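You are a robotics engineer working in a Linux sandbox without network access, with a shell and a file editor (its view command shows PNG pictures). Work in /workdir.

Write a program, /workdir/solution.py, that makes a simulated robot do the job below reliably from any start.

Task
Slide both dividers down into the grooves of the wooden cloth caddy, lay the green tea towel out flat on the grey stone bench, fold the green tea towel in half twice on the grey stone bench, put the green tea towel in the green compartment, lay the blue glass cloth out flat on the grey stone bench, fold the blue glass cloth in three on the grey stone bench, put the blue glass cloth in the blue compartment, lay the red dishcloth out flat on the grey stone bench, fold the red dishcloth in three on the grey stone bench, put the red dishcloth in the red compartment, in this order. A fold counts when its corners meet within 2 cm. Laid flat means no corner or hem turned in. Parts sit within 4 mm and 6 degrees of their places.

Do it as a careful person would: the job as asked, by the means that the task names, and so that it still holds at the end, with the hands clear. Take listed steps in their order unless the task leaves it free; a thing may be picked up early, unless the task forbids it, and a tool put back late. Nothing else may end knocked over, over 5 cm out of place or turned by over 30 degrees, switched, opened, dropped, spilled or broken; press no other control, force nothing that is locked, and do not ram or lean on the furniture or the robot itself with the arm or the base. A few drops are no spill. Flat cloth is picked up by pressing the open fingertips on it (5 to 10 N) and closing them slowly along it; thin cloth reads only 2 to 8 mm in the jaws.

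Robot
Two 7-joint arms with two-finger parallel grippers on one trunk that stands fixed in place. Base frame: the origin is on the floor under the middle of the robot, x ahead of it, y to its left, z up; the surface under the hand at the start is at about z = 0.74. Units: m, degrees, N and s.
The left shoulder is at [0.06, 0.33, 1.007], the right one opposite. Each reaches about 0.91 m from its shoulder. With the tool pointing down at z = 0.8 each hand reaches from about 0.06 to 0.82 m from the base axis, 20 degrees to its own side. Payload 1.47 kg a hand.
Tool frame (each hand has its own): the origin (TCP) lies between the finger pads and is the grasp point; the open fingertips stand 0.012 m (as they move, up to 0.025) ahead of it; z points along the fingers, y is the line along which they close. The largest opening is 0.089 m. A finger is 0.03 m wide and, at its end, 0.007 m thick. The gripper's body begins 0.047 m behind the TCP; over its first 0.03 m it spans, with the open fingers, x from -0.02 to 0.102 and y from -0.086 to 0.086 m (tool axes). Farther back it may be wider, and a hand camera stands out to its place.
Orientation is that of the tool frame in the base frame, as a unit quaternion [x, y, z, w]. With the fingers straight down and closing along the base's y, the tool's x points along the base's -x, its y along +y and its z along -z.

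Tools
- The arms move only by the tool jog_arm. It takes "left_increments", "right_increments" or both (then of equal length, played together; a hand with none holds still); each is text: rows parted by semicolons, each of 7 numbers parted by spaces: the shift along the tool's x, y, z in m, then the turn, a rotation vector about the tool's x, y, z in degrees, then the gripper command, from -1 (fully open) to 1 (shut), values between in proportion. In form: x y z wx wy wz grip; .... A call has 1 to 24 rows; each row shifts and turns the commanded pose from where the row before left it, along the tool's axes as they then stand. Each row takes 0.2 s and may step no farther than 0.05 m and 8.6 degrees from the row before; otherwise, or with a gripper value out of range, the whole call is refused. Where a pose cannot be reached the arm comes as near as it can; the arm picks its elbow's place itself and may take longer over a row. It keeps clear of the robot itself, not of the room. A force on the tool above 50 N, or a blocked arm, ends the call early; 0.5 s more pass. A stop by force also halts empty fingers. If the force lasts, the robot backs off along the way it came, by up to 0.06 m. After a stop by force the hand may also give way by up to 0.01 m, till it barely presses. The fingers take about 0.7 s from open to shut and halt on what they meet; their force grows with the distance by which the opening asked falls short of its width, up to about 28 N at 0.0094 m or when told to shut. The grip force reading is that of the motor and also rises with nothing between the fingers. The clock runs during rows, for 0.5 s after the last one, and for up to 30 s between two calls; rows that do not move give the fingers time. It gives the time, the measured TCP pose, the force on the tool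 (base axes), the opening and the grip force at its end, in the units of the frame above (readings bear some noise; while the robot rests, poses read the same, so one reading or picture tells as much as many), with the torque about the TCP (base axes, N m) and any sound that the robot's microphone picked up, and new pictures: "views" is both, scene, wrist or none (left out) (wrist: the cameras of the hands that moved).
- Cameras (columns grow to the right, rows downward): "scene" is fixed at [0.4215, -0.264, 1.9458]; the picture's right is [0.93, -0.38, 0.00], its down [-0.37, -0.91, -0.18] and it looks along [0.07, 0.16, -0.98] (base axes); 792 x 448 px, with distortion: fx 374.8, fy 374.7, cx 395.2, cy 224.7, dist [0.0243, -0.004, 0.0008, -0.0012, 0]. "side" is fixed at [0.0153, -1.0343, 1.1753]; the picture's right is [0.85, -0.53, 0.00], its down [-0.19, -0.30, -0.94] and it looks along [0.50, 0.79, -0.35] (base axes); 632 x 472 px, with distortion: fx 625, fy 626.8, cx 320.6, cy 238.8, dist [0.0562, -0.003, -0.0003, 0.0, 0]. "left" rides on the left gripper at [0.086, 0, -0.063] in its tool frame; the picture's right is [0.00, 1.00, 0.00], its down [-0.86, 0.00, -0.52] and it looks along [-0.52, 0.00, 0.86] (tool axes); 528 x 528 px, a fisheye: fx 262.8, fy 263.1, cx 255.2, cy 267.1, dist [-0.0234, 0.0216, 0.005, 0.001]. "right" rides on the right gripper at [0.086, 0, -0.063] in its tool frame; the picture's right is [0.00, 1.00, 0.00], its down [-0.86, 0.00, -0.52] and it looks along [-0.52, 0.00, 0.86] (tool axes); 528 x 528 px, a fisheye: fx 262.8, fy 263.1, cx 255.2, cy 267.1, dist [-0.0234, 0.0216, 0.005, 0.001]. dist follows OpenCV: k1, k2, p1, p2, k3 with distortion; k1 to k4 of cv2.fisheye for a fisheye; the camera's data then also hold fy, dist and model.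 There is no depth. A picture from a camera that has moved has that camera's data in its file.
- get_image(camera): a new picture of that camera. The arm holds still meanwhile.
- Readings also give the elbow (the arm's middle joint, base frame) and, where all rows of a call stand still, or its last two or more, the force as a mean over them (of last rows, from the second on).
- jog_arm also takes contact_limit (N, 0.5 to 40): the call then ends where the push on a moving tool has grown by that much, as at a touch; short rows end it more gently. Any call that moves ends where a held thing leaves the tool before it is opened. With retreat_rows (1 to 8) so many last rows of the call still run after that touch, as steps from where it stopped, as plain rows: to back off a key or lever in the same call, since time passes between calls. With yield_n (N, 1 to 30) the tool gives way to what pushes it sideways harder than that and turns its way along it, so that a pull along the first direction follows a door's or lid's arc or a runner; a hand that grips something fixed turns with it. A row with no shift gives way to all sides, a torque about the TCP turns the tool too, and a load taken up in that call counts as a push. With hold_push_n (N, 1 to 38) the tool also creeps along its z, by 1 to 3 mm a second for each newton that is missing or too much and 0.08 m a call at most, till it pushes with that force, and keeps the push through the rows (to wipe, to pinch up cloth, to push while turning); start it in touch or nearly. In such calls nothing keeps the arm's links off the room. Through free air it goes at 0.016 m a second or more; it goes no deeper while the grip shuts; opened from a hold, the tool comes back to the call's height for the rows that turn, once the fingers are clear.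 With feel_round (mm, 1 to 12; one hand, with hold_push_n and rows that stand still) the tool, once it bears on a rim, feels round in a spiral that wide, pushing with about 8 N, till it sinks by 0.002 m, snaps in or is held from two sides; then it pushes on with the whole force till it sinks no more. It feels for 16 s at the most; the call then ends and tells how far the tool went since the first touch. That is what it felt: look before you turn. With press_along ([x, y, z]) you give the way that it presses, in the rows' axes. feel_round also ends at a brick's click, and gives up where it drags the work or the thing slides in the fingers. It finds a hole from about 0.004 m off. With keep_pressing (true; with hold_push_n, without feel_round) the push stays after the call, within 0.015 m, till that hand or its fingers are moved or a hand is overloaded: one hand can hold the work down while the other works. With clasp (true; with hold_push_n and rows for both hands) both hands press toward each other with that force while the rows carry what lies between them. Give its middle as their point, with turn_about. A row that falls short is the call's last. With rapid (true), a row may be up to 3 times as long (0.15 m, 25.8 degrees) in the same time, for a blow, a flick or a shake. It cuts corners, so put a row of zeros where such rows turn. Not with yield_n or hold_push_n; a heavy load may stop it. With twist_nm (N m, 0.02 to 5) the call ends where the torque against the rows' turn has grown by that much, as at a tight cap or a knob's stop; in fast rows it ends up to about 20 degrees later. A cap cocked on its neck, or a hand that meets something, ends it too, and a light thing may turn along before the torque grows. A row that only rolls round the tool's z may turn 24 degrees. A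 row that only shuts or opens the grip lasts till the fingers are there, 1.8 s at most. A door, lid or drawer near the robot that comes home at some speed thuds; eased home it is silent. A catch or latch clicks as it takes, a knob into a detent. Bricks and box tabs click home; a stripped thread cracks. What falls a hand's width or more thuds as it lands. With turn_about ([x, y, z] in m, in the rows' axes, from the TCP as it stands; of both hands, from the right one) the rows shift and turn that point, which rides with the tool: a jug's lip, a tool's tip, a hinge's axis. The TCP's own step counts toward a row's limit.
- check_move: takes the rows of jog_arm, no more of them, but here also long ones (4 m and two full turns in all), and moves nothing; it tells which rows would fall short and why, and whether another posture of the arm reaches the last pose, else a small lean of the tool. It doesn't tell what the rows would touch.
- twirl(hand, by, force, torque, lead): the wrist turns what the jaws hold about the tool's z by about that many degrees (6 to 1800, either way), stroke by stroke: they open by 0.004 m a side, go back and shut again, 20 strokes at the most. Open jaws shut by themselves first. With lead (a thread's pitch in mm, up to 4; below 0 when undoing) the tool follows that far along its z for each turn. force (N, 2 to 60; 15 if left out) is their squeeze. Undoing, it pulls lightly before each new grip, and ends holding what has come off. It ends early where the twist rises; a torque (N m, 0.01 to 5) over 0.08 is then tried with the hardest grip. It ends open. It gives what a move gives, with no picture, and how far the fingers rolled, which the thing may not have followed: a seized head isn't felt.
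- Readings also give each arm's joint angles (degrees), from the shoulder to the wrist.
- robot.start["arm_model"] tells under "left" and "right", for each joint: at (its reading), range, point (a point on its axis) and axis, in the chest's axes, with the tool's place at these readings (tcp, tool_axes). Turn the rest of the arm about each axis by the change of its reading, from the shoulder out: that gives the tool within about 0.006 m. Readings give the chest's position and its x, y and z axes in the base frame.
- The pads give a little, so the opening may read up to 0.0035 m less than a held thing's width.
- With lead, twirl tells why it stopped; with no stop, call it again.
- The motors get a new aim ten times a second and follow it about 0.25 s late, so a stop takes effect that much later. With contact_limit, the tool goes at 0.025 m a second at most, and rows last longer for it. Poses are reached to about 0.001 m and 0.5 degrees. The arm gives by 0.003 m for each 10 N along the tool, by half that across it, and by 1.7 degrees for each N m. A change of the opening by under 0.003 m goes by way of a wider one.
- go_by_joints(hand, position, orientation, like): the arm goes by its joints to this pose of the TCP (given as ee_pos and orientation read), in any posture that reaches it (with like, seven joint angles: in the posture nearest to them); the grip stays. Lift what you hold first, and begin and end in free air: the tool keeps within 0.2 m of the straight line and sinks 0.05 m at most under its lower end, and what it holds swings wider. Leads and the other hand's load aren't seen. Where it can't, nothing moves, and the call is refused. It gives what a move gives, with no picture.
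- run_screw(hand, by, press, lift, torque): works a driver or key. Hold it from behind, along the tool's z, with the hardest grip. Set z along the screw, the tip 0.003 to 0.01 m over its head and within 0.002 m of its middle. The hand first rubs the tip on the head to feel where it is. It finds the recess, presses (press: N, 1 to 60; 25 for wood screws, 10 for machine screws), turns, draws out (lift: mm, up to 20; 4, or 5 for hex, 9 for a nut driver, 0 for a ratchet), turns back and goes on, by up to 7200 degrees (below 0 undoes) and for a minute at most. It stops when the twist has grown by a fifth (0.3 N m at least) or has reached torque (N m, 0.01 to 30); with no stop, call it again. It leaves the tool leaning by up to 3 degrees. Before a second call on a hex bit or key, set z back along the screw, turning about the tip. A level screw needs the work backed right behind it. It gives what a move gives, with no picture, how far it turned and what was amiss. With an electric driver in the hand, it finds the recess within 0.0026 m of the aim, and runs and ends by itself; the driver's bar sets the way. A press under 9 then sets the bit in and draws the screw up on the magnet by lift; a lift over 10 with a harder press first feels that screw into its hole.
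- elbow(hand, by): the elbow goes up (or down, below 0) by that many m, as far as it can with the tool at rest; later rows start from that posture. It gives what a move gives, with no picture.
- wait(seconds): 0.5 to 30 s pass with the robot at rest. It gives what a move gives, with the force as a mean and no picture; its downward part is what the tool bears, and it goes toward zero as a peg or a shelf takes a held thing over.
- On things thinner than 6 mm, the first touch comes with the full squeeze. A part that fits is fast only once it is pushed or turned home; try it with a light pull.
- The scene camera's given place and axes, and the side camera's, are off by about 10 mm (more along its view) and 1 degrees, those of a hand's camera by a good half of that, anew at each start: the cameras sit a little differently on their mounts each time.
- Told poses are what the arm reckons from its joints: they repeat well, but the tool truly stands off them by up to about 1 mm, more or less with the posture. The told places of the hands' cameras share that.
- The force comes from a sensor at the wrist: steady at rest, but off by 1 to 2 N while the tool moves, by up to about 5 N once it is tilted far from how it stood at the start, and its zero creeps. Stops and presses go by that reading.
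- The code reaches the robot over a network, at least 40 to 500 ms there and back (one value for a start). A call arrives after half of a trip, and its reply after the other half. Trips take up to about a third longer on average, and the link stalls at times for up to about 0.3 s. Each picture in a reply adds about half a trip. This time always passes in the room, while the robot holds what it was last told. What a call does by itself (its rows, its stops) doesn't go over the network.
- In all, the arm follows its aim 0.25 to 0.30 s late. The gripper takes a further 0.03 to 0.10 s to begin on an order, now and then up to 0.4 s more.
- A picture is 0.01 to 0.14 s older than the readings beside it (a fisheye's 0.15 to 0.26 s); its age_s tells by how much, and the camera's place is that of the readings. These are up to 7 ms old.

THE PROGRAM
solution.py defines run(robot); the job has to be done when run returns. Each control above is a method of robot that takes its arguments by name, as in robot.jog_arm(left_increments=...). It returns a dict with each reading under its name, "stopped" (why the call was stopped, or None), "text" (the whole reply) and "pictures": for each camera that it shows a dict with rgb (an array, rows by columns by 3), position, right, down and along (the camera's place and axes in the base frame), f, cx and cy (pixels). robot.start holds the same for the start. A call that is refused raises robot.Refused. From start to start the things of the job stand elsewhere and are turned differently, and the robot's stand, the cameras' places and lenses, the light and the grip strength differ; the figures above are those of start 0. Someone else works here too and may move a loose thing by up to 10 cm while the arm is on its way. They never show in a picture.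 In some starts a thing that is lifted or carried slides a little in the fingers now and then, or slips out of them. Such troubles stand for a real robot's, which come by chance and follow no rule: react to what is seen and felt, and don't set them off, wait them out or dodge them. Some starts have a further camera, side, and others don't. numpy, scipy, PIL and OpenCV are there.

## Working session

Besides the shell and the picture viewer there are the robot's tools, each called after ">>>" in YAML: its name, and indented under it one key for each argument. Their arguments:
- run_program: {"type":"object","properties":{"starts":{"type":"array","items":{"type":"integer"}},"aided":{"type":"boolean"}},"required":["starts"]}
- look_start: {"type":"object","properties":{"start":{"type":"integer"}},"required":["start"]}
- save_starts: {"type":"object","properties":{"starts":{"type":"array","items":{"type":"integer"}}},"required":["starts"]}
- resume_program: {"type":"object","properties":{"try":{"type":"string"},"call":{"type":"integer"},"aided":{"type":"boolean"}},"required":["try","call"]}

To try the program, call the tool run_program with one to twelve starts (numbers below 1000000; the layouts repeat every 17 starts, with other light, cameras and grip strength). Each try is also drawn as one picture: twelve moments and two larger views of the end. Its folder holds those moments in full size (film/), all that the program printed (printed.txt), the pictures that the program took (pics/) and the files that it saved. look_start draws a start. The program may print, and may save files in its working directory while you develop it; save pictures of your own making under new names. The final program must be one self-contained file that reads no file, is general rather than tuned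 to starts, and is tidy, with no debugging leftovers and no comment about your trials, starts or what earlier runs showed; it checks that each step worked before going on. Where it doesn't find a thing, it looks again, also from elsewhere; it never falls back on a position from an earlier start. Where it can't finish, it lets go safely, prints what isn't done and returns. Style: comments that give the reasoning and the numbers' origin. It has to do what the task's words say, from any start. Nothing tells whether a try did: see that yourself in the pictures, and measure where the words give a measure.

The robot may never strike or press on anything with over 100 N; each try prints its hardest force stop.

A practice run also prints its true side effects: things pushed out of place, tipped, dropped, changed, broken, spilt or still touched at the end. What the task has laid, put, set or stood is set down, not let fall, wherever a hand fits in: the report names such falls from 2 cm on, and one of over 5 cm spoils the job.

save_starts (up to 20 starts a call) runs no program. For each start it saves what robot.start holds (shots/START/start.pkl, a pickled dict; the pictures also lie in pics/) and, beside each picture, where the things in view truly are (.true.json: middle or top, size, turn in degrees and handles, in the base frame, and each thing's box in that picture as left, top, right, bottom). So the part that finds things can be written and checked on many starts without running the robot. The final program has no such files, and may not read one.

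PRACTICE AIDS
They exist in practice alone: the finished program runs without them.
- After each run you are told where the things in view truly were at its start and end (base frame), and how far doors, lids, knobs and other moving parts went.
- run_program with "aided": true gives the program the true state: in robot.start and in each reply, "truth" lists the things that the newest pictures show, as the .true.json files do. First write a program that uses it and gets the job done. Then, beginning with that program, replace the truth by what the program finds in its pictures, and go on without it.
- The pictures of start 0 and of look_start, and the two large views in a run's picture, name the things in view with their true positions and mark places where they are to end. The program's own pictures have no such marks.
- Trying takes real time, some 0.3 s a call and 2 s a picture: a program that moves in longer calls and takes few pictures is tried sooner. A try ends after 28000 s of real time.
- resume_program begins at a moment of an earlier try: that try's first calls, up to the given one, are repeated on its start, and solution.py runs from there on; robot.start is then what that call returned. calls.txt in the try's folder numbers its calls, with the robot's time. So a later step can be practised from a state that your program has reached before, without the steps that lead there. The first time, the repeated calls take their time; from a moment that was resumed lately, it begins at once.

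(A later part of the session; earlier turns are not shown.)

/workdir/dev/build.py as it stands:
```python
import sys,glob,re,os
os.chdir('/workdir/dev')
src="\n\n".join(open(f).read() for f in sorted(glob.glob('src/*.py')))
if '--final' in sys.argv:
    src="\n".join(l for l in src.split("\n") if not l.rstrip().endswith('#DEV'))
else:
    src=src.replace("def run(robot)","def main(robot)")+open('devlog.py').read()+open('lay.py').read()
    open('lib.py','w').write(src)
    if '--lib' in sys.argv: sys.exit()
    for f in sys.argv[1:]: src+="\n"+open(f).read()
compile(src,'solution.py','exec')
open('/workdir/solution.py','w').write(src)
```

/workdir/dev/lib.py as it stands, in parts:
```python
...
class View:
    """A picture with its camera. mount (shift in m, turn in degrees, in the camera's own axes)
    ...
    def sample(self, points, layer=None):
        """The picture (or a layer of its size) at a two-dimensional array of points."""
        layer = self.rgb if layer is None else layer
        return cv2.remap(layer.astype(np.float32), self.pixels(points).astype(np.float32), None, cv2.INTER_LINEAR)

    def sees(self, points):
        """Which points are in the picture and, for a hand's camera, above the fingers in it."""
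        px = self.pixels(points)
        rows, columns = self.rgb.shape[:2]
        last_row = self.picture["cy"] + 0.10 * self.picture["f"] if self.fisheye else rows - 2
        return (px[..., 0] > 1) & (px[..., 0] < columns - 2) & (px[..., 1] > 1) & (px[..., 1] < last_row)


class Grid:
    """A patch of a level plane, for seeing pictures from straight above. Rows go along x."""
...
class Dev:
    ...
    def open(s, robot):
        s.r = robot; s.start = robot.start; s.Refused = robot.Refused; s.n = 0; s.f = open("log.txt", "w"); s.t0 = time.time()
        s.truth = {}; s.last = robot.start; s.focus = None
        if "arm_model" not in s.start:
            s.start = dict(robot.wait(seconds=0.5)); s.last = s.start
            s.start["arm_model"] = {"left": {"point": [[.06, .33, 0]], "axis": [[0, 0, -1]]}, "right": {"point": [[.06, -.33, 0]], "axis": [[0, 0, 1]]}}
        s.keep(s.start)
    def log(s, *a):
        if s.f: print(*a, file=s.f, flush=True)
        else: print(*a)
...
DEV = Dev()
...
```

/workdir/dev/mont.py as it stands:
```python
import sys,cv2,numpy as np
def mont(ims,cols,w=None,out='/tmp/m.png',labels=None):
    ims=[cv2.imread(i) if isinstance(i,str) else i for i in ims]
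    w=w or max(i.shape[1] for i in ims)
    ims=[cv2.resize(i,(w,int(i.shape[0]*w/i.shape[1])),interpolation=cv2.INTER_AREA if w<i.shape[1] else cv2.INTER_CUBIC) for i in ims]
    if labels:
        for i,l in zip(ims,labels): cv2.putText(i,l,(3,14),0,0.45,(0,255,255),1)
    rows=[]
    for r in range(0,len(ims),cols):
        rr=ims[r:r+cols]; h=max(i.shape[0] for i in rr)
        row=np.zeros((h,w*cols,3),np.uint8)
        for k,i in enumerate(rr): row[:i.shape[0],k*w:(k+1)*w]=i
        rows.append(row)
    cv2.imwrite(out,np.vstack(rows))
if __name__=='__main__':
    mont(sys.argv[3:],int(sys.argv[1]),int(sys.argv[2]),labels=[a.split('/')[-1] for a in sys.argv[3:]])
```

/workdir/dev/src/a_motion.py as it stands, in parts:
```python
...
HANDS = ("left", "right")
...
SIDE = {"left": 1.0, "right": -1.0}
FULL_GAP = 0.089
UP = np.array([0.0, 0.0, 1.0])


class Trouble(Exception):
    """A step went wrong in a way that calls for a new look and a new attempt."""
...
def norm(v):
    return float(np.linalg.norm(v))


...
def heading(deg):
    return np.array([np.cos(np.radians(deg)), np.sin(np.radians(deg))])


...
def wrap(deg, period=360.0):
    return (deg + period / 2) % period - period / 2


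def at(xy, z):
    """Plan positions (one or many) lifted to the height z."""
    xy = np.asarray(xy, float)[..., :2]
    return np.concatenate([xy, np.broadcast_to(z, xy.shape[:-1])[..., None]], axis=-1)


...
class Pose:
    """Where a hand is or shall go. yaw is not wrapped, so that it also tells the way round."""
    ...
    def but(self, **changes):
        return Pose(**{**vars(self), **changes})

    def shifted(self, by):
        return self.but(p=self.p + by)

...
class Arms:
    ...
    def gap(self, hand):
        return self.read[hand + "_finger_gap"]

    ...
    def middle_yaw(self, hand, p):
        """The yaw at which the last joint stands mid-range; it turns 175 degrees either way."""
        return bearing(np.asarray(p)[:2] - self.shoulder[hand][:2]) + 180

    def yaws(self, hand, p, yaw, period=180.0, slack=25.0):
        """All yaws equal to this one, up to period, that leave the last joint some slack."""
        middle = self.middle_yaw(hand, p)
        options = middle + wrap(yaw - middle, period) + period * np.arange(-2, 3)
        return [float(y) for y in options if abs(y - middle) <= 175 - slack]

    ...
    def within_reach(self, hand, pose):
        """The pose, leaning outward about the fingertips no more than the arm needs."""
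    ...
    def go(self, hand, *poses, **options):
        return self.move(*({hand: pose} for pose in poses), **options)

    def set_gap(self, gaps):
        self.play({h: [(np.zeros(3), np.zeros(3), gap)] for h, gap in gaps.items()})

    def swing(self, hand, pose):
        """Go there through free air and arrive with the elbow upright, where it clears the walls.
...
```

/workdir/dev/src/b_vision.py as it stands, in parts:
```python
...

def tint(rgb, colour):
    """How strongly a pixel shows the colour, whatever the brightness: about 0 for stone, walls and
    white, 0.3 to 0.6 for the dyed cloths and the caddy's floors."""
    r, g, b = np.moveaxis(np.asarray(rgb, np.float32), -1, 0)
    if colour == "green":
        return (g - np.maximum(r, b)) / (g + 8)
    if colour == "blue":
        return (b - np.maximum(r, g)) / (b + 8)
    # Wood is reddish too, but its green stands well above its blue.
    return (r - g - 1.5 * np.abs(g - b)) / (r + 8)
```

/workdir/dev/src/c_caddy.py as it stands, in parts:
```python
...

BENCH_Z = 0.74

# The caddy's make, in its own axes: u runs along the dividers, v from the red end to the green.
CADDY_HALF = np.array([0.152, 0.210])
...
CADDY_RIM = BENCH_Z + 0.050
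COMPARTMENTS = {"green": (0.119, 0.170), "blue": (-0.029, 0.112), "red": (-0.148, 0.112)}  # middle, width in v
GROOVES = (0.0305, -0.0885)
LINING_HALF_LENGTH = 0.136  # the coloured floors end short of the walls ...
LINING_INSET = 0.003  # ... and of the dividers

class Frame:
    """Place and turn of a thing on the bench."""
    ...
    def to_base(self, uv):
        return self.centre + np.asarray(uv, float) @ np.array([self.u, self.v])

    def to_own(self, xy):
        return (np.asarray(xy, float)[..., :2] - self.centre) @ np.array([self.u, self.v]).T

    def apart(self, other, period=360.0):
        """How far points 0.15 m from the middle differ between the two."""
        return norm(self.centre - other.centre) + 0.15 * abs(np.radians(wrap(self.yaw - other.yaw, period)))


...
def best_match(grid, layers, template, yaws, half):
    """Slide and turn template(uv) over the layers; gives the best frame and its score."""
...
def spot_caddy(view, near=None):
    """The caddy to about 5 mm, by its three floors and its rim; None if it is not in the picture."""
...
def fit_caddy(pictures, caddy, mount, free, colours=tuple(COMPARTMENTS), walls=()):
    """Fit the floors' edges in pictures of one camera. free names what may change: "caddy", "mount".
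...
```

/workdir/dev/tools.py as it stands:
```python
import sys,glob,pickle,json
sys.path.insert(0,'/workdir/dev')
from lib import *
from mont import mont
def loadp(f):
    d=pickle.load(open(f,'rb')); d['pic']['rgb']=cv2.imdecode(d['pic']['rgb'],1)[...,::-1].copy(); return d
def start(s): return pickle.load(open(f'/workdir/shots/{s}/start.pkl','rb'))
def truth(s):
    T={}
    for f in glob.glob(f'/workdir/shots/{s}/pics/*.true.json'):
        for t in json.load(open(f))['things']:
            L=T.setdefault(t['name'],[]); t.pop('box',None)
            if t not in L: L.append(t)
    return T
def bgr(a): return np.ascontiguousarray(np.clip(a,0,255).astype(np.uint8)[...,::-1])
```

View /tmp/m.png

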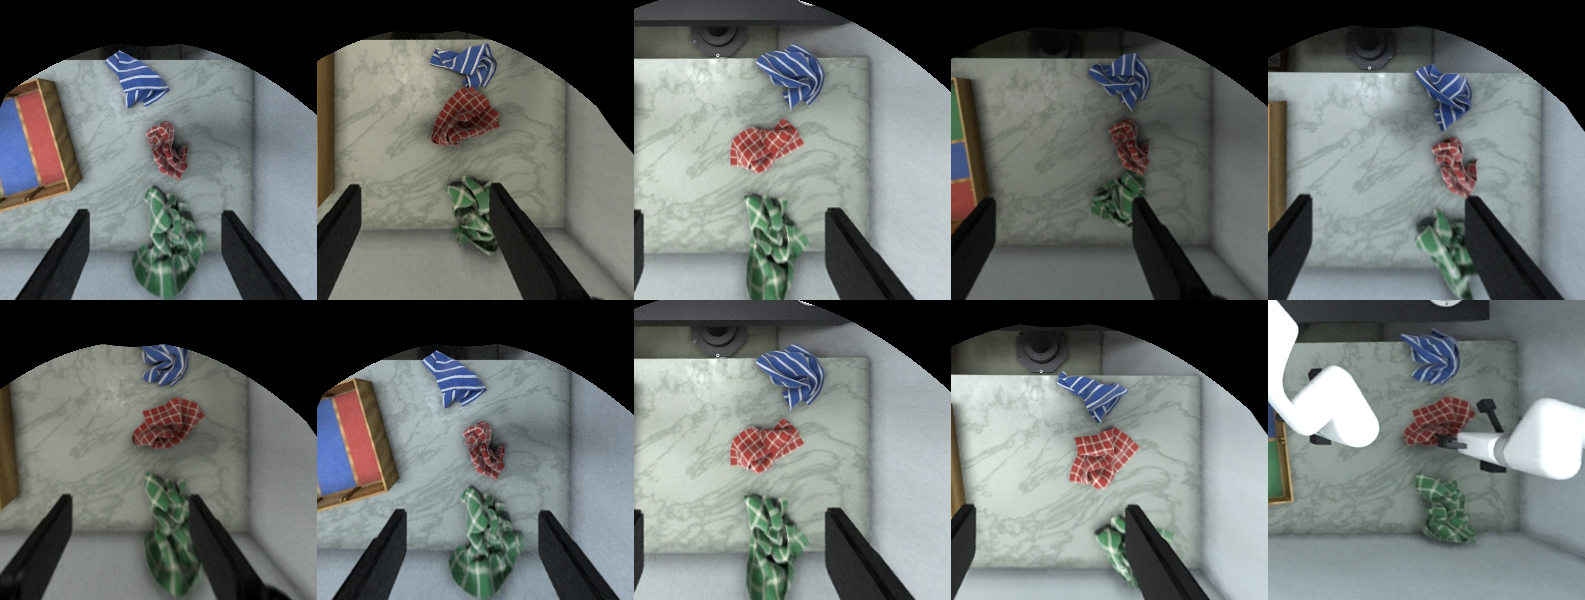

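```bash
cd /workdir/dev && python3 - <<'EOF'
p='src/c_caddy.py'; s=open(p).read()
s=s.replace('''{"green": (0.119, 0.170), "blue": (-0.029, 0.112), "red": (-0.148, 0.112)}''','''{"green": (0.1188, 0.170), "blue": (-0.0286, 0.112), "red": (-0.1477, 0.112)}''')
s=s.replace("(0.0305, -0.0885)","(0.0305, -0.0882)").replace("= 0.136 ","= 0.1365 ").replace("LINING_INSET = 0.003","LINING_INSET = 0.002")
s+='''

# ---------------------------------------------------------------- the dividers and the bench

DIVIDER_HALF_LENGTH = 0.1445
DIVIDER_HEIGHT = 0.045
DIVIDER_TOP = BENCH_Z + 0.049  # as it stands in its tray
TRAY_HALF = np.array([0.165, 0.05])


def spot_tray(view, caddy, near=None):
    """The pink tray to about 1 cm; None if it is not in the picture."""
    def template(uv):
        beyond = (np.abs(uv) - TRAY_HALF).max(axis=-1)
        return np.where(beyond < 0, 1.0, -1.0 * (beyond < 0.03))

    low, high = ((0.1, -1.0), (1.0, 0.9)) if near is None else (near.centre - 0.35, near.centre + 0.35)
    grid = Grid(low, high, BENCH_Z + 0.01, 0.006)
    r, g, b = np.moveaxis(view.sample(grid.points), -1, 0)
    # Pink has more red and more blue than green; stone, wood and the red cloth lack the one or the other.
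    pink = (r > 1.13 * g) & (r < 1.9 * g) & (b > 0.85 * g) & (r > 0.95 * b) & (r > 35)
    pink &= (np.abs(caddy.to_own(grid.xy)) > CADDY_HALF).any(axis=-1)
    frame, score = best_match(grid, pink, template, np.arange(0, 180, 3), 0.21)
    DEV.log("spot tray", frame.centre, frame.yaw, round(score, 2))  #DEV
    return frame if score > 0.2 else None


def fit_divider(view, guess, top):
    """The bright top edge of an upright divider, within 12 mm of guess and seen from above, or None."""
    frame = guess
    for reach in (0.012, 0.004):
        u, v = np.arange(-0.18, 0.1801, 0.0005), np.arange(-0.02, 0.0201, 0.00025)
        uv = np.stack(np.meshgrid(u, v, indexing="ij"), axis=-1)
        white = view.sample(at(frame.to_base(uv), top)).min(axis=-1)
        smooth = ndimage.gaussian_filter(white, (6, 4))
        # A 5 mm edge stands out against what lies 6 mm (24 samples) to either side.
        ridge = smooth - np.maximum(np.roll(smooth, 24, axis=1), np.roll(smooth, -24, axis=1))
        rows = np.flatnonzero(np.abs(u) < 0.125)[::10]
        peaks = np.where(np.abs(v) < reach, ridge[rows], -np.inf).argmax(axis=1)
        if np.median(ridge[rows, peaks] / (smooth[rows, peaks] + 5)) < 0.15:
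            return None
        middles = []
        for row, peak in zip(rows, peaks):
            band = slice(peak - 20, peak + 21)
            above = np.clip((smooth[row, band] - smooth[row, peak]) / max(ridge[row, peak], 1) + 0.6, 0, 0.3)
            middles.append(v[band] @ above / above.sum())
        slope, offset = least_squares(lambda x: x[0] * u[rows] + x[1] - middles, [0, np.median(middles)],
                                      loss="soft_l1", f_scale=2e-4).x
        line = ndimage.map_coordinates(white, [np.arange(len(u)), (slope * u + offset - v[0]) / 0.00025],
                                       order=1, mode="nearest")
        rise = ndimage.gaussian_filter1d(np.log(line + 20), 2, order=1)
        shifts = np.arange(-0.03, 0.03, 0.0002)
        ends = np.interp(shifts - DIVIDER_HALF_LENGTH, u, rise) - np.interp(shifts + DIVIDER_HALF_LENGTH, u, rise)
        shift = shifts[ends.argmax()]
        frame = Frame(*frame.to_base([shift, offset + slope * shift]), frame.yaw + np.degrees(np.arctan(slope)))
    DEV.log("fit divider", frame.centre, round(frame.yaw, 2), "ends", u[:140][rise[:140].argmax()], u[-140:][rise[-140:].argmin()])  #DEV
    return frame


def bench_limits(view):
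    """x of the bench's front edge and of the wall behind it, and y of the wall at its left end."""
    grid = Grid((0.12, 0.0), (1.05, 0.8), BENCH_Z, 0.003)
    rgb = view.sample(grid.points) + 3
    rgb[~view.sees(grid.points)] = np.nan
    x, y = grid.xy[:, 0, 0], grid.xy[0, :, 1]

    def profile(values, axis):
        line = np.ma.median(np.ma.masked_invalid(values), axis=axis).filled(np.nan)
        known = np.flatnonzero(np.isfinite(line))
        return np.interp(np.arange(len(line)), known, line[known])

    def wall_score(patch, axis):
        """A wall's foot is a dark crease, beyond which the hue turns from greenish to bluish."""
        light, blueness = profile(np.log(patch[..., 1]), axis), profile(np.log(patch[..., 2] / patch[..., 1]), axis)
        return (ndimage.gaussian_filter1d(light, 3, order=2) * 2 + ndimage.gaussian_filter1d(blueness, 3, order=1))

    strip = rgb[:, y < 0.35]
    drop = ndimage.gaussian_filter1d(profile(strip[..., 1], 1), 1.5, order=1)
    front = x[np.where((x > 0.18) & (x < 0.45), drop, -np.inf).argmax()]
    back = x[np.where(np.abs(x - front - 0.56) < 0.05, wall_score(strip, 1), -np.inf).argmax()]
    score = wall_score(rgb[(x > front + 0.02) & (x < front + 0.4)], 0)
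    return float(front), float(back), float(y[np.where(y > 0.42, score, -np.inf).argmax()])
'''
open(p,'w').write(s)
EOF
cat > src/e_work.py <<'EOF'
# ---------------------------------------------------------------- the workplace

class Workplace(Arms):
    """The arms together with what is known of the room: bench, walls, caddy and camera mounts."""

    def __init__(self, robot):
        super().__init__(robot)
        self.mount = {camera: np.zeros(6) for camera in (*HANDS, "scene")}
        self.caddy = self.tray = None
        self.front = self.back = self.left_wall = None
        self.seated = []  # the grooves that hold a divider

    def picture(self, camera):
        # A fisheye's picture is up to 0.26 s older than its told place, so the hand rests that long.
        time.sleep(0.25)
        return self.robot.get_image(camera=camera)["pictures"][camera]

    def look(self, camera):
        return View(self.picture(camera), self.mount[camera])

    def viewpoint(self, hand, xy, height, yaw):
        """A pose that shows xy on the bench in the middle of the picture's free part. That lies about
        8 degrees ahead of the plumb line of the camera, which sits 0.086 m behind the fingers."""
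        ahead = 0.086 - 0.14 * (height + 0.063)
        return self.within_reach(hand, Pose(at(xy + ahead * heading(yaw), BENCH_Z + height), yaw, gap=FULL_GAP))

    def rest(self, hand):
        """Out of the other hand's way, with the camera turned outward."""
        return Pose([0.40, 0.30 * SIDE[hand], 1.05], 180 + 80 * SIDE[hand], gap=self.asked_gap[hand])

    def rise(self, hand, z):
        pose = self.pose(hand)
        if pose.p[2] < z - 0.01:
            self.go(hand, self.within_reach(hand, pose.but(p=at(pose.p, z))))

    def survey(self):
        """Find the caddy, and use it as a target to measure how both hand cameras really sit."""
        self.swing("left", Pose([0.48, 0.33, 1.14], 90))
        overview = self.picture("left")
        for _ in range(4):
            if self.calibrate_right():
                break
        else:
            raise Trouble("the caddy was not found")
        for _ in range(3):
            if self.calibrate_left():
                break
        self.front, self.back, self.left_wall = bench_limits(View(overview, self.mount["left"]))
        DEV.log("bench", self.front, self.back, self.left_wall)  #DEV

    def calibrate_right(self):
        self.swing("right", self.rest("right"))
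        caddy = spot_caddy(self.look("right")) or spot_caddy(self.look("scene"))
        if caddy is None:
            return False
        # Turning the hand tells the camera's offset from the caddy's place, and shifting it tells
        # the camera's turn from the caddy's.
        pictures = []
        for turn, offset, height in ((-90, (0.05, 0.07), 0.27), (0, (-0.10, 0.0), 0.2), (90, (0.03, -0.08), 0.15)):
            target = caddy.centre + offset
            self.swing("right", self.viewpoint("right", target, height, self.middle_yaw("right", target) + turn))
            pictures.append(self.picture("right"))
        spotted = [spot_caddy(View(p), caddy) for p in pictures]
        if any(s is None or s.apart(spotted[0]) > 0.035 for s in spotted):
            return False
        fit = fit_caddy(pictures, spotted[1], np.zeros(6), ("caddy", "mount"))
        if fit:
            self.caddy, self.mount["right"] = fit
        return bool(fit)

    def calibrate_left(self):
        self.swing("right", self.viewpoint("right", self.caddy.centre * [0.85, 1] - [0, 0.17], 0.25, 100))
        pictures = []
        for yaw, offset, height in ((265, (-0.04, 0.16), 0.27), (180, (-0.08, 0.15), 0.2)):
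            self.swing("left", self.viewpoint("left", self.caddy.centre + offset, height, yaw))
            pictures.append(self.picture("left"))
        self.swing("left", self.rest("left"))
        before = self.caddy
        if not self.see_caddy(self.picture("right")) or self.caddy is not before:
            return False
        fit = fit_caddy(pictures, self.caddy, np.zeros(6), ("mount",))
        if fit:
            self.mount["left"] = fit[1]
        return bool(fit)

    def see_caddy(self, picture, tolerance=0.003):
        """Check the caddy's place in a picture of the right hand, and follow it if it was moved."""
        rough = spot_caddy(View(picture, self.mount["right"]), self.caddy)
        fit = rough and fit_caddy([picture], rough, self.mount["right"], ("caddy",), walls=self.seated)
        if fit and fit[0].apart(self.caddy) > tolerance:
            self.caddy = fit[0]
        elif rough and not fit and rough.apart(self.caddy) > 0.012:
            self.caddy = rough
        return bool(fit)
EOF
cat > src/f_dividers.py <<'EOF'
# ---------------------------------------------------------------- setting the dividers

class Dividers:
    """Moves the dividers from their tray into the grooves, with the right hand."""

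    GRIP_Z = DIVIDER_TOP - 0.006  # the pads then cover 31 of its 45 mm
    OPENING = 0.03  # the neighbour in the tray stands 44 mm away

    def __init__(self, work):
        self.work = work

    def set_both(self):
        for _ in range(8):
            empty = [v for v in GROOVES if v not in self.work.seated]
            if not empty:
                return
            try:
                self.take(empty[0])
                self.insert(empty[0])
            except Trouble as trouble:  #DEV
                DEV.log("TROUBLE", trouble); raise  #DEV
            except Trouble:
                if self.holding():
                    raise
            self.inspect()
        raise Trouble("a divider would not stay in its groove")

    def holding(self):
        return self.work.asked_gap["right"] == 0 and 0.001 < self.work.gap("right") < 0.008

    def yaw_for(self, frame):
        w = self.work
        return min(w.yaws("right", frame.centre, frame.yaw), key=lambda y: abs(y + 20 - w.middle_yaw("right", frame.centre)))

    def find_tray(self):
        w = self.work
        tray = w.tray or spot_tray(w.look("right"), w.caddy) or spot_tray(w.look("scene"), w.caddy)
        for _ in range(4):
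            if tray is None:
                w.swing("right", Pose([0.40, -0.55, 1.12], 180))
                tray = spot_tray(w.look("right"), w.caddy) or spot_tray(w.look("scene"), w.caddy)
                continue
            w.swing("right", w.viewpoint("right", tray.centre, 0.27, self.yaw_for(tray)))
            view = w.look("right")
            tray, aimed = spot_tray(view, w.caddy, tray), tray
            if tray and tray.apart(aimed, 180) < 0.03:
                w.tray = tray
                return view
        raise Trouble("the tray with the dividers was not found")

    def take(self, groove):
        w = self.work
        view = self.find_tray()
        slots = [Frame(*w.tray.to_base([0, v]), w.tray.yaw) for v in (-0.022, 0.022)]
        found = [d for d in (fit_divider(view, slot, DIVIDER_TOP) for slot in slots) if d]
        if not found:
            raise Trouble("no divider stands in the tray")
        divider = min(found, key=lambda d: norm(d.centre - w.caddy.centre))
        yaw = self.yaw_for(divider)
        w.go("right", w.viewpoint("right", divider.centre, 0.25, yaw))
        divider = fit_divider(w.look("right"), divider, DIVIDER_TOP)
        if divider is None:
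            raise Trouble("the divider has been moved")
        grip = Pose(at(divider.centre, self.GRIP_Z), yaw + wrap(divider.yaw - yaw, 180), gap=self.OPENING)
        w.go("right", grip.shifted(UP * 0.04))
        if w.go("right", grip, contact_limit=4):
            w.go("right", grip.shifted(UP * 0.1))
            raise Trouble("the fingers met something on their way round the divider")
        w.set_gap({"right": 0.0})
        w.go("right", grip.but(gap=0.0).shifted(UP * 0.06), speed=0.08)
        if not self.holding():
            raise Trouble("the divider is not in the fingers")

    def insert(self, groove):
        w = self.work
        # With the TCP at this height the divider's foot is level with the rim.
        mouth = self.GRIP_Z + CADDY_RIM - (DIVIDER_TOP - DIVIDER_HEIGHT)
        for _ in range(4):
            caddy = w.caddy
            place = Frame(*caddy.to_base([0, groove]), caddy.yaw)
            yaw = min(w.yaws("right", place.centre, place.yaw), key=lambda y: abs(y - w.pose("right").yaw))
            above = Pose(at(place.centre, mouth + 0.014), yaw)
            w.go("right", above, speed=0.15)
            w.see_caddy(w.picture("right"))
            if w.caddy is caddy:
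                break
        for du, dv in ((0, 0), (2, 0), (-2, 0), (0, 1.5), (0, -1.5), (4, 0), (-4, 0)):
            if not self.holding():
                raise Trouble("the divider slipped out of the fingers")
            aim = above.but(p=at(place.to_base([du / 1000, dv / 1000]), mouth + 0.005))
            w.go("right", aim)
            w.go("right", aim.shifted(-UP * (DIVIDER_HEIGHT + 0.008)), contact_limit=6)
            DEV.log("depth", mouth - w.pose("right").p[2], "yaw err", w.pose("right").yaw - yaw)  #DEV
            if w.pose("right").p[2] < mouth - DIVIDER_HEIGHT + 0.003:
                break
        else:
            raise Trouble("the divider does not enter its grooves")
        w.set_gap({"right": self.OPENING})

    def inspect(self):
        """See from above which grooves hold a divider that is level with the rim."""
        w = self.work
        w.rise("right", CADDY_RIM + 0.07)
        yaw = min(w.yaws("right", w.caddy.centre, w.caddy.yaw), key=lambda y: abs(y - w.pose("right").yaw))
        w.go("right", w.viewpoint("right", w.caddy.to_base([0, np.mean(GROOVES)]), 0.26, yaw))
        picture = w.picture("right")
        w.see_caddy(picture)
        w.seated = []
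        for groove in GROOVES:
            place = Frame(*w.caddy.to_base([0, groove]), w.caddy.yaw)
            divider = fit_divider(View(picture, w.mount["right"]), place, CADDY_RIM)
            DEV.log("seated?", divider and place.to_own(divider.centre))  #DEV
            if divider and abs(place.to_own(divider.centre)[1]) < 0.003:
                w.seated.append(groove)
EOF
sed -i '1i import time\n' src/a_motion.py
cat > e4.py <<'EOF'
def main(robot):
    w=Workplace(robot); w.survey(); Dividers(w).set_both()
EOF
python3 build.py e4.py; cat > t.py <<'EOF'
from tools import *
for s in (0,6,15):
    p=loadp(sorted(glob.glob(f'/workdir/runs/005_start{s}/p*left.pkl'))[1])['pic']; print(bench_limits(View(p)),np.array(truth(s)['grey stone bench'][0]['top'])+[-.282,.944,0])
for s in range(17):
    st=start(s);T=truth(s); c=Frame(*T['wooden cloth caddy'][0]['centre'][:2],T['wooden cloth caddy'][0]['yaw'])
    DEV.f=open('/tmp/l','w')
    r=[spot_caddy(View(st['pictures'][k])) for k in ('scene','right')]
    d=T['caddy divider']; tr=Frame(*np.mean([x['centre'][:2] for x in d],0),d[0]['yaw'])
    q=[spot_tray(View(st['pictures'][k]),c) for k in ('scene','right')]
    print(s,[a and round(a.apart(c),3) for a in r],[a and round(a.apart(tr,180),3) for a in q],[l.split()[-1] for l in open('/tmp/l')])
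EOF
python3 t.py | sed 's/np.float64//g'
```

```text
(0.27000000000000013, 0.8430000000000006, 0.489) [0.28  0.544 0.74 ]
(0.27300000000000013, 0.8580000000000007, 0.489) [0.28  0.494 0.74 ]
(0.3270000000000002, 0.9030000000000007, 0.486) [0.33  0.544 0.74 ]
0 [(0.021), (0.007)] [(0.021), (0.01)] ['0.79', '0.95', '0.7', '0.44']
1 [(0.005), (0.01)] [(0.01), (0.014)] ['0.93', '0.95', '0.85', '0.77']
2 [(0.017), (0.004)] [(0.014), (0.006)] ['0.77', '0.96', '0.48', '0.43']
3 [(0.04), (0.004)] [(0.136), (0.015)] ['0.87', '0.81', '0.36', '0.39']
4 [(0.014), (0.01)] [(0.02), (0.008)] ['0.77', '0.95', '0.81', '0.74']
5 [(0.009), (0.004)] [(0.014), None] ['0.86', '0.86', '0.49', '0.01']
6 [(0.025), (0.004)] [(0.03), (0.005)] ['0.77', '0.93', '0.78', '0.67']
7 [(0.019), (0.012)] [(0.911), (0.029)] ['0.89', '0.93', '0.26', '0.35']
8 [(0.022), (0.013)] [(0.023), (0.014)] ['0.81', '0.97', '0.41', '0.51']
9 [(0.016), (0.007)] [(0.018), (0.009)] ['0.97', '0.66', '0.82', '0.83']
10 [(0.01), (0.004)] [(0.014), (0.011)] ['0.74', '0.93', '0.39', '0.42']
11 [(0.03), (0.01)] [(0.034), (0.008)] ['0.9', '0.67', '0.81', '0.73']
12 [(0.033), (0.006)] [(0.028), (0.008)] ['0.72', '0.94', '0.83', '0.62']
13 [(0.032), (0.014)] [(0.039), (0.005)] ['0.86', '0.89', '0.67', '0.34']
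14 [(0.008), (0.005)] [(0.008), (0.009)] ['0.92', '0.95', '0.79', '0.68']
15 [(0.02), (0.007)] [(0.93), (0.008)] ['0.79', '0.92', '0.32', '0.43']
16 [(0.016), (0.009)] [(0.037), (0.879)] ['0.79', '0.93', '0.26', '0.38']
```

```bash
cd /workdir/dev && python3 - <<'EOF'
p='src/b_vision.py'; s=open(p).read()
s=s.replace('''def tint(rgb, colour):''','''def balanced(picture):
    """The picture with its colour cast and exposure taken out: the stone becomes a grey of 120."""
    view = View(picture)
    grid = Grid((0.34, -0.95), (0.78, 0.48), BENCH_Z, 0.008)
    distance = np.linalg.norm(grid.points - view.position, axis=-1)
    rgb = view.sample(grid.points)[view.sees(grid.points) & (distance < 2.5 * (view.position[2] - BENCH_Z))]
    pale = rgb[(rgb.min(axis=1) > 0.72 * rgb.max(axis=1)) & (rgb.min(axis=1) > 25)]
    if len(pale) < 30:
        return picture
    return {**picture, "rgb": (picture["rgb"] * (120 / np.median(pale, axis=0))).astype(np.float32)}


def tint(rgb, colour):''')
open(p,'w').write(s)
p='src/c_caddy.py'; s=open(p).read()
s=s.replace("BENCH_Z = 0.74\n\n","")
s=s.replace("pink = (r > 1.13 * g) & (r < 1.9 * g) & (b > 0.85 * g) & (r > 0.95 * b) & (r > 35)","pink = (r > 1.2 * g) & (r < 1.95 * g) & (b > 0.92 * g) & (r > 1.08 * b) & (r > 35)")
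i=s.index("def bench_limits")
s=s[:i]+'''def bench_limits(across_view, end_view):
    """x of the bench's front edge and of the wall behind it, from a view across the bench, and y of
    the wall at its left end, from a view toward that."""
    grid = Grid((0.12, -0.1), (1.05, 0.8), BENCH_Z, 0.003)
    x, y = grid.xy[:, 0, 0], grid.xy[0, :, 1]

    def profile(view, where, axis):
        """The typical colour along one axis of the bench; the median passes over what lies on it."""
        hidden = np.repeat(~(view.sees(grid.points) & where)[..., None], 3, axis=-1)
        line = np.ma.median(np.ma.masked_array(view.sample(grid.points) + 3, hidden), axis=axis)
        known = np.flatnonzero((~hidden[..., 0]).sum(axis=axis) > 15)
        return np.array([np.interp(np.arange(len(line)), known, line.data[known, c]) for c in range(3)])

    def wall_foot(r, g, b):
        """A wall's foot is a dark crease, beyond which the hue turns from greenish to bluish."""
        return 2 * ndimage.gaussian_filter1d(np.log(g), 3, order=2) + ndimage.gaussian_filter1d(np.log(b / g), 3, order=1)

    along_x = profile(across_view, (y < 0.3)[None, :], 1)
    front = x[np.where((x > 0.18) & (x < 0.45), ndimage.gaussian_filter1d(along_x[1], 1.5, order=1), -np.inf).argmax()]
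    back = x[np.where(np.abs(x - front - BENCH_DEPTH) < 0.03, wall_foot(*along_x), -np.inf).argmax()]
    along_y = profile(end_view, ((x > front + 0.02) & (x < back - 0.02))[:, None], 0)
    return float(front), float(back), float(y[np.where(y > 0.42, wall_foot(*along_y), -np.inf).argmax()])
'''
s=s.replace("TRAY_HALF = np.array([0.165, 0.05])\n","TRAY_HALF = np.array([0.165, 0.05])\nBENCH_DEPTH = 0.564\n")
open(p,'w').write(s)
p='src/a_motion.py'; s=open(p).read()
s=s.replace("FULL_GAP = 0.089\n","FULL_GAP = 0.089\nBENCH_Z = 0.74\n")
open(p,'w').write(s)
p='src/e_work.py'; s=open(p).read()
s=s.replace('''return self.robot.get_image(camera=camera)["pictures"][camera]''','''return balanced(self.robot.get_image(camera=camera)["pictures"][camera])''')
s=s.replace('''        self.swing("left", Pose([0.48, 0.33, 1.14], 90))
        overview = self.picture("left")
''','''        bench_pictures = []
        for pose in (Pose([0.52, 0.2, 1.06], 90), Pose([0.5, 0.34, 1.06], 90, lean=(0, 20))):
            self.swing("left", pose)
            bench_pictures.append(self.picture("left"))
''').replace('''bench_limits(View(overview, self.mount["left"]))''','''bench_limits(*(View(p, self.mount["left"]) for p in bench_pictures))''')
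s=s.replace('''        """Find the caddy, and use it as a target to measure how both hand cameras really sit."""
''','''        """Find the caddy, and use it as a target to measure how both hand cameras really sit."""
        self.swing("right", self.rest("right"))
''')
open(p,'w').write(s)
EOF
python3 build.py e4.py
```

```text
(no output)
```

>>> run_program:
  starts: [0,1,5,6,11,16]
  aided: true

```text
start 0: the program ran to its end; ended at 82 s after 45 calls; force stops 0; side effects: linen divider0 is still touched; picture: runs/006_start0/film.png
truly, at the start (base frame, m): wooden cloth caddy middle [0.546, -0.203, 0.765], turned -163.0 degrees; caddy divider middle [0.486, -0.534, 0.766], turned -7.0 degrees; caddy divider middle [0.48, -0.578, 0.766], turned -7.0 degrees; green tea towel middle [0.763, 0.301, 0.764], its own corners [[0.704, 0.357, 0.743], [0.692, 0.221, 0.741], [0.823, 0.194, 0.78], [0.837, 0.417, 0.741]], 24% lying open; grey stone bench top [0.562, -0.4, 0.74], turned -90.0 degrees; green compartment top [0.58, -0.317, 0.745], turned -163.0 degrees; blue glass cloth middle [0.341, 0.208, 0.757], its own corners [[0.416, 0.229, 0.741], [0.42, 0.175, 0.761], [0.259, 0.141, 0.732], [0.378, 0.173, 0.763]], 28% lying open; blue compartment top [0.538, -0.175, 0.745], turned -163.0 degrees; red dishcloth middle [0.529, 0.288, 0.757], its own corners [[0.539, 0.296, 0.741], [0.503, 0.258, 0.741], [0.513, 0.356, 0.755], [0.588, 0.328, 0.741]], 21% lying open; red compartment top [0.504, -0.061, 0.745], turned -163.0 degrees
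truly, at the end (base frame, m): wooden cloth caddy middle [0.546, -0.203, 0.765], turned -163.0 degrees; caddy divider middle [0.532, -0.24, 0.792], turned 17.0 degrees; caddy divider middle [0.48, -0.58, 0.766], turned -7.0 degrees; green tea towel middle [0.763, 0.301, 0.764], its own corners [[0.704, 0.357, 0.743], [0.692, 0.221, 0.741], [0.823, 0.194, 0.78], [0.837, 0.417, 0.741]], 24% lying open; grey stone bench top [0.562, -0.4, 0.74], turned -90.0 degrees; green compartment top [0.58, -0.317, 0.745], turned -163.0 degrees; blue glass cloth middle [0.341, 0.208, 0.757], its own corners [[0.416, 0.229, 0.741], [0.42, 0.175, 0.761], [0.259, 0.141, 0.732], [0.378, 0.173, 0.763]], 28% lying open; blue compartment top [0.538, -0.175, 0.745], turned -163.0 degrees; red dishcloth middle [0.529, 0.288, 0.757], its own corners [[0.539, 0.296, 0.741], [0.503, 0.258, 0.741], [0.513, 0.356, 0.755], [0.588, 0.328, 0.741]], 21% lying open; red compartment top [0.504, -0.061, 0.745], turned -163.0 degrees; pink tray middle [0.483, -0.558, 0.749], turned -97.0 degrees
n.py", line 802, in main
    w=Workplace(robot); w.survey(); Dividers(w).set_both()
                                    ~~~~~~~~~~~~~~~~~~~~^^
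  File "solution.py", line 651, in set_both
    self.insert(empty[0])
    ~~~~~~~~~~~^^^^^^^^^^
  File "solution.py", line 729, in insert
    raise Trouble("the divider does not enter its grooves")
<run_path>.Trouble: the divider does not enter its grooves

start 1: the program ran to its end; ended at 95 s after 59 calls; force stops 0; side effects: linen divider0 is still touched; picture: runs/006_start1/film.png
truly, at the start (base frame, m): wooden cloth caddy middle [0.595, -0.265, 0.765], turned 76.0 degrees; caddy divider middle [0.586, -0.548, 0.766], turned 5.0 degrees; caddy divider middle [0.59, -0.592, 0.766], turned 5.0 degrees; green tea towel middle [0.837, 0.264, 0.765], its own corners [[0.737, 0.308, 0.741], [0.782, 0.184, 0.741], [0.878, 0.181, 0.743], [0.867, 0.36, 0.753]], 22% lying open; grey stone bench top [0.612, -0.4, 0.74], turned -90.0 degrees; green compartment top [0.479, -0.237, 0.745], turned 76.0 degrees; blue glass cloth middle [0.405, 0.259, 0.758], its own corners [[0.474, 0.296, 0.741], [0.473, 0.211, 0.741], [0.319, 0.181, 0.741], [0.45, 0.27, 0.767]], 27% lying open; blue compartment top [0.622, -0.272, 0.745], turned 76.0 degrees; red dishcloth middle [0.582, 0.325, 0.755], its own corners [[0.579, 0.332, 0.741], [0.631, 0.251, 0.759], [0.476, 0.242, 0.741], [0.53, 0.45, 0.741]], 45% lying open; red compartment top [0.738, -0.3, 0.745], turned 76.0 degrees
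truly, at the end (base frame, m): wooden cloth caddy middle [0.595, -0.265, 0.765], turned 76.0 degrees; caddy divider middle [0.557, -0.285, 0.792], turned 76.0 degrees; caddy divider middle [0.59, -0.591, 0.766], turned 5.0 degrees; green tea towel middle [0.837, 0.264, 0.765], its own corners [[0.737, 0.308, 0.741], [0.782, 0.184, 0.741], [0.878, 0.181, 0.743], [0.867, 0.36, 0.753]], 22% lying open; grey stone bench top [0.612, -0.4, 0.74], turned -90.0 degrees; green compartment top [0.479, -0.237, 0.745], turned 76.0 degrees; blue glass cloth middle [0.405, 0.259, 0.758], its own corners [[0.474, 0.296, 0.741], [0.473, 0.211, 0.741], [0.319, 0.181, 0.741], [0.45, 0.27, 0.767]], 27% lying open; blue compartment top [0.622, -0.272, 0.745], turned 76.0 degrees; red dishcloth middle [0.582, 0.325, 0.755], its own corners [[0.579, 0.332, 0.741], [0.631, 0.251, 0.759], [0.476, 0.242, 0.741], [0.53, 0.45, 0.741]], 45% lying open; red compartment top [0.738, -0.3, 0.745], turned 76.0 degrees; pink tray middle [0.588, -0.569, 0.749], turned -85.0 degrees
n.py", line 802, in main
    w=Workplace(robot); w.survey(); Dividers(w).set_both()
                                    ~~~~~~~~~~~~~~~~~~~~^^
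  File "solution.py", line 651, in set_both
    self.insert(empty[0])
    ~~~~~~~~~~~^^^^^^^^^^
  File "solution.py", line 729, in insert
    raise Trouble("the divider does not enter its grooves")
<run_path>.Trouble: the divider does not enter its grooves

start 5: the program ran to its end; ended at 92 s after 59 calls; force stops 0; side effects: linen divider0 is still touched; picture: runs/006_start5/film.png
truly, at the start (base frame, m): wooden cloth caddy middle [0.522, -0.198, 0.765], turned 106.0 degrees; caddy divider middle [0.533, -0.502, 0.766], turned -19.0 degrees; caddy divider middle [0.518, -0.544, 0.766], turned -19.0 degrees; green tea towel middle [0.721, 0.4, 0.76], its own corners [[0.648, 0.442, 0.741], [0.69, 0.303, 0.741], [0.733, 0.479, 0.76], [0.728, 0.557, 0.741]], 27% lying open; grey stone bench top [0.512, -0.35, 0.74], turned -90.0 degrees; green compartment top [0.408, -0.231, 0.745], turned 106.0 degrees; blue glass cloth middle [0.279, 0.34, 0.755], its own corners [[0.365, 0.368, 0.746], [0.378, 0.306, 0.757], [0.219, 0.259, 0.706], [0.281, 0.345, 0.792]], 31% lying open; blue compartment top [0.549, -0.19, 0.745], turned 106.0 degrees; red dishcloth middle [0.471, 0.318, 0.757], its own corners [[0.473, 0.344, 0.741], [0.531, 0.257, 0.756], [0.381, 0.288, 0.741], [0.437, 0.415, 0.741]], 32% lying open; red compartment top [0.664, -0.158, 0.745], turned 106.0 degrees
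truly, at the end (base frame, m): wooden cloth caddy middle [0.524, -0.211, 0.765], turned 107.0 degrees; caddy divider middle [0.495, -0.215, 0.79], turned -74.0 degrees; caddy divider middle [0.518, -0.544, 0.766], turned -19.0 degrees; green tea towel middle [0.721, 0.4, 0.76], its own corners [[0.648, 0.442, 0.741], [0.69, 0.303, 0.741], [0.733, 0.479, 0.76], [0.728, 0.557, 0.741]], 27% lying open; grey stone bench top [0.512, -0.35, 0.74], turned -90.0 degrees; green compartment top [0.41, -0.245, 0.745], turned 107.0 degrees; blue glass cloth middle [0.279, 0.34, 0.755], its own corners [[0.365, 0.368, 0.746], [0.378, 0.306, 0.757], [0.219, 0.259, 0.706], [0.281, 0.345, 0.792]], 31% lying open; blue compartment top [0.551, -0.203, 0.745], turned 107.0 degrees; red dishcloth middle [0.471, 0.318, 0.757], its own corners [[0.473, 0.344, 0.741], [0.531, 0.257, 0.756], [0.381, 0.288, 0.741], [0.437, 0.415, 0.741]], 32% lying open; red compartment top [0.665, -0.169, 0.745], turned 107.0 degrees; pink tray middle [0.525, -0.523, 0.749], turned -109.0 degrees
n.py", line 802, in main
    w=Workplace(robot); w.survey(); Dividers(w).set_both()
                                    ~~~~~~~~~~~~~~~~~~~~^^
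  File "solution.py", line 651, in set_both
    self.insert(empty[0])
    ~~~~~~~~~~~^^^^^^^^^^
  File "solution.py", line 729, in insert
    raise Trouble("the divider does not enter its grooves")
<run_path>.Trouble: the divider does not enter its grooves

start 6: the program ran to its end; ended at 114 s after 75 calls; force stops 0; side effects: linen divider1 is still touched; picture: runs/006_start6/film.png
truly, at the start (base frame, m): wooden cloth caddy middle [0.544, -0.365, 0.765], turned -95.0 degrees; caddy divider middle [0.508, -0.602, 0.766], turned -5.0 degrees; caddy divider middle [0.504, -0.646, 0.766], turned -5.0 degrees; green tea towel middle [0.768, 0.199, 0.765], its own corners [[0.683, 0.252, 0.741], [0.722, 0.14, 0.741], [0.815, 0.123, 0.823], [0.811, 0.316, 0.747]], 22% lying open; grey stone bench top [0.562, -0.45, 0.74], turned -90.0 degrees; green compartment top [0.662, -0.375, 0.745], turned -95.0 degrees; blue glass cloth middle [0.326, 0.271, 0.748], its own corners [[0.412, 0.311, 0.753], [0.428, 0.25, 0.761], [0.278, 0.172, 0.741], [0.223, 0.301, 0.682]], 37% lying open; blue compartment top [0.515, -0.363, 0.745], turned -95.0 degrees; red dishcloth middle [0.533, 0.182, 0.757], its own corners [[0.525, 0.192, 0.741], [0.592, 0.088, 0.744], [0.539, 0.206, 0.777], [0.531, 0.306, 0.741]], 35% lying open; red compartment top [0.396, -0.353, 0.745], turned -95.0 degrees; pink tray middle [0.506, -0.624, 0.749], turned -95.0 degrees
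truly, at the end (base frame, m): wooden cloth caddy middle [0.542, -0.366, 0.765], turned -94.0 degrees; caddy divider middle [0.572, -0.37, 0.767], turned -94.0 degrees; caddy divider middle [0.456, -0.356, 0.79], turned -95.0 degrees; green tea towel middle [0.768, 0.199, 0.765], its own corners [[0.683, 0.252, 0.741], [0.722, 0.14, 0.741], [0.815, 0.123, 0.823], [0.811, 0.316, 0.747]], 22% lying open; grey stone bench top [0.562, -0.45, 0.74], turned -90.0 degrees; green compartment top [0.661, -0.375, 0.745], turned -94.0 degrees; blue glass cloth middle [0.326, 0.271, 0.748], its own corners [[0.412, 0.311, 0.753], [0.428, 0.25, 0.761], [0.278, 0.172, 0.741], [0.223, 0.301, 0.682]], 37% lying open; blue compartment top [0.514, -0.364, 0.745], turned -94.0 degrees; red dishcloth middle [0.533, 0.182, 0.757], its own corners [[0.525, 0.192, 0.741], [0.592, 0.088, 0.744], [0.539, 0.206, 0.777], [0.531, 0.306, 0.741]], 35% lying open; red compartment top [0.395, -0.355, 0.745], turned -94.0 degrees; pink tray middle [0.506, -0.623, 0.749], turned -95.0 degrees
n.py", line 802, in main
    w=Workplace(robot); w.survey(); Dividers(w).set_both()
                                    ~~~~~~~~~~~~~~~~~~~~^^
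  File "solution.py", line 651, in set_both
    self.insert(empty[0])
    ~~~~~~~~~~~^^^^^^^^^^
  File "solution.py", line 729, in insert
    raise Trouble("the divider does not enter its grooves")
<run_path>.Trouble: the divider does not enter its grooves

start 11: the program ran to its end; ended at 94 s after 67 calls; force stops 0; side effects: none; picture: runs/006_start11/film.png
truly, at the start (base frame, m): wooden cloth caddy middle [0.618, -0.291, 0.765], turned -90.0 degrees; caddy divider middle [0.547, -0.499, 0.766], turned -1.0 degrees; caddy divider middle [0.547, -0.543, 0.766], turned -1.0 degrees; green tea towel middle [0.804, 0.331, 0.766], its own corners [[0.748, 0.381, 0.751], [0.775, 0.25, 0.741], [0.856, 0.322, 0.79], [0.812, 0.484, 0.742]], 23% lying open; grey stone bench top [0.612, -0.35, 0.74], turned -90.0 degrees; green compartment top [0.737, -0.292, 0.745], turned -90.0 degrees; blue glass cloth middle [0.391, 0.319, 0.758], its own corners [[0.465, 0.354, 0.741], [0.493, 0.304, 0.754], [0.314, 0.243, 0.734], [0.399, 0.318, 0.783]], 28% lying open; blue compartment top [0.59, -0.291, 0.745], turned -90.0 degrees; red dishcloth middle [0.579, 0.338, 0.757], its own corners [[0.589, 0.346, 0.741], [0.553, 0.308, 0.741], [0.563, 0.406, 0.755], [0.638, 0.378, 0.741]], 21% lying open; red compartment top [0.471, -0.291, 0.745], turned -90.0 degrees; pink tray middle [0.547, -0.521, 0.749], turned -91.0 degrees
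truly, at the end (base frame, m): wooden cloth caddy middle [0.618, -0.291, 0.765], turned -90.0 degrees; caddy divider middle [0.649, -0.292, 0.767], turned -90.0 degrees; caddy divider middle [0.53, -0.292, 0.767], turned -90.0 degrees; green tea towel middle [0.804, 0.331, 0.766], its own corners [[0.748, 0.381, 0.751], [0.775, 0.25, 0.741], [0.856, 0.322, 0.79], [0.812, 0.484, 0.742]], 23% lying open; grey stone bench top [0.612, -0.35, 0.74], turned -90.0 degrees; green compartment top [0.737, -0.292, 0.745], turned -90.0 degrees; blue glass cloth middle [0.391, 0.319, 0.758], its own corners [[0.465, 0.354, 0.741], [0.493, 0.304, 0.754], [0.314, 0.243, 0.734], [0.399, 0.318, 0.783]], 28% lying open; blue compartment top [0.59, -0.291, 0.745], turned -90.0 degrees; red dishcloth middle [0.579, 0.338, 0.757], its own corners [[0.589, 0.346, 0.741], [0.553, 0.308, 0.741], [0.563, 0.406, 0.755], [0.638, 0.378, 0.741]], 21% lying open; red compartment top [0.471, -0.291, 0.745], turned -90.0 degrees; pink tray middle [0.547, -0.521, 0.749], turned -91.0 degrees

start 16: the program ran to its end; ended at 71 s after 45 calls; force stops 0; side effects: linen divider0 is still touched; picture: runs/006_start16/film.png
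truly, at the start (base frame, m): wooden cloth caddy middle [0.418, -0.272, 0.765], turned -179.0 degrees; caddy divider middle [0.445, -0.553, 0.766], turned -3.0 degrees; caddy divider middle [0.442, -0.597, 0.766], turned -3.0 degrees; green tea towel middle [0.714, 0.254, 0.761], its own corners [[0.643, 0.314, 0.742], [0.655, 0.179, 0.743], [0.769, 0.198, 0.756], [0.764, 0.388, 0.743]], 24% lying open; grey stone bench top [0.512, -0.4, 0.74], turned -90.0 degrees; green compartment top [0.42, -0.391, 0.745], turned -179.0 degrees; blue glass cloth middle [0.275, 0.226, 0.758], its own corners [[0.343, 0.28, 0.744], [0.374, 0.246, 0.759], [0.221, 0.141, 0.741], [0.297, 0.235, 0.789]], 29% lying open; blue compartment top [0.418, -0.244, 0.745], turned -179.0 degrees; red dishcloth middle [0.499, 0.241, 0.757], its own corners [[0.475, 0.244, 0.741], [0.522, 0.2, 0.741], [0.405, 0.172, 0.741], [0.457, 0.371, 0.741]], 38% lying open; red compartment top [0.416, -0.125, 0.745], turned -179.0 degrees; pink tray middle [0.443, -0.575, 0.749], turned -93.0 degrees
truly, at the end (base frame, m): wooden cloth caddy middle [0.418, -0.272, 0.765], turned -179.0 degrees; caddy divider middle [0.397, -0.303, 0.792], turned 1.0 degrees; caddy divider middle [0.442, -0.596, 0.766], turned -3.0 degrees; green tea towel middle [0.714, 0.254, 0.761], its own corners [[0.643, 0.314, 0.742], [0.655, 0.179, 0.743], [0.769, 0.198, 0.756], [0.764, 0.388, 0.743]], 24% lying open; grey stone bench top [0.512, -0.4, 0.74], turned -90.0 degrees; green compartment top [0.42, -0.391, 0.745], turned -179.0 degrees; blue glass cloth middle [0.275, 0.226, 0.758], its own corners [[0.343, 0.28, 0.744], [0.374, 0.246, 0.759], [0.221, 0.141, 0.741], [0.297, 0.235, 0.789]], 29% lying open; blue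 compartment top [0.418, -0.244, 0.745], turned -179.0 degrees; red dishcloth middle [0.499, 0.241, 0.757], its own corners [[0.475, 0.244, 0.741], [0.522, 0.2, 0.741], [0.405, 0.172, 0.741], [0.457, 0.371, 0.741]], 38% lying open; red compartment top [0.416, -0.125, 0.745], turned -179.0 degrees; pink tray middle [0.443, -0.574, 0.749], turned -93.0 degrees
n.py", line 802, in main
    w=Workplace(robot); w.survey(); Dividers(w).set_both()
                                    ~~~~~~~~~~~~~~~~~~~~^^
  File "solution.py", line 651, in set_both
    self.insert(empty[0])
    ~~~~~~~~~~~^^^^^^^^^^
  File "solution.py", line 729, in insert
    raise Trouble("the divider does not enter its grooves")
<run_path>.Trouble: the divider does not enter its grooves
```

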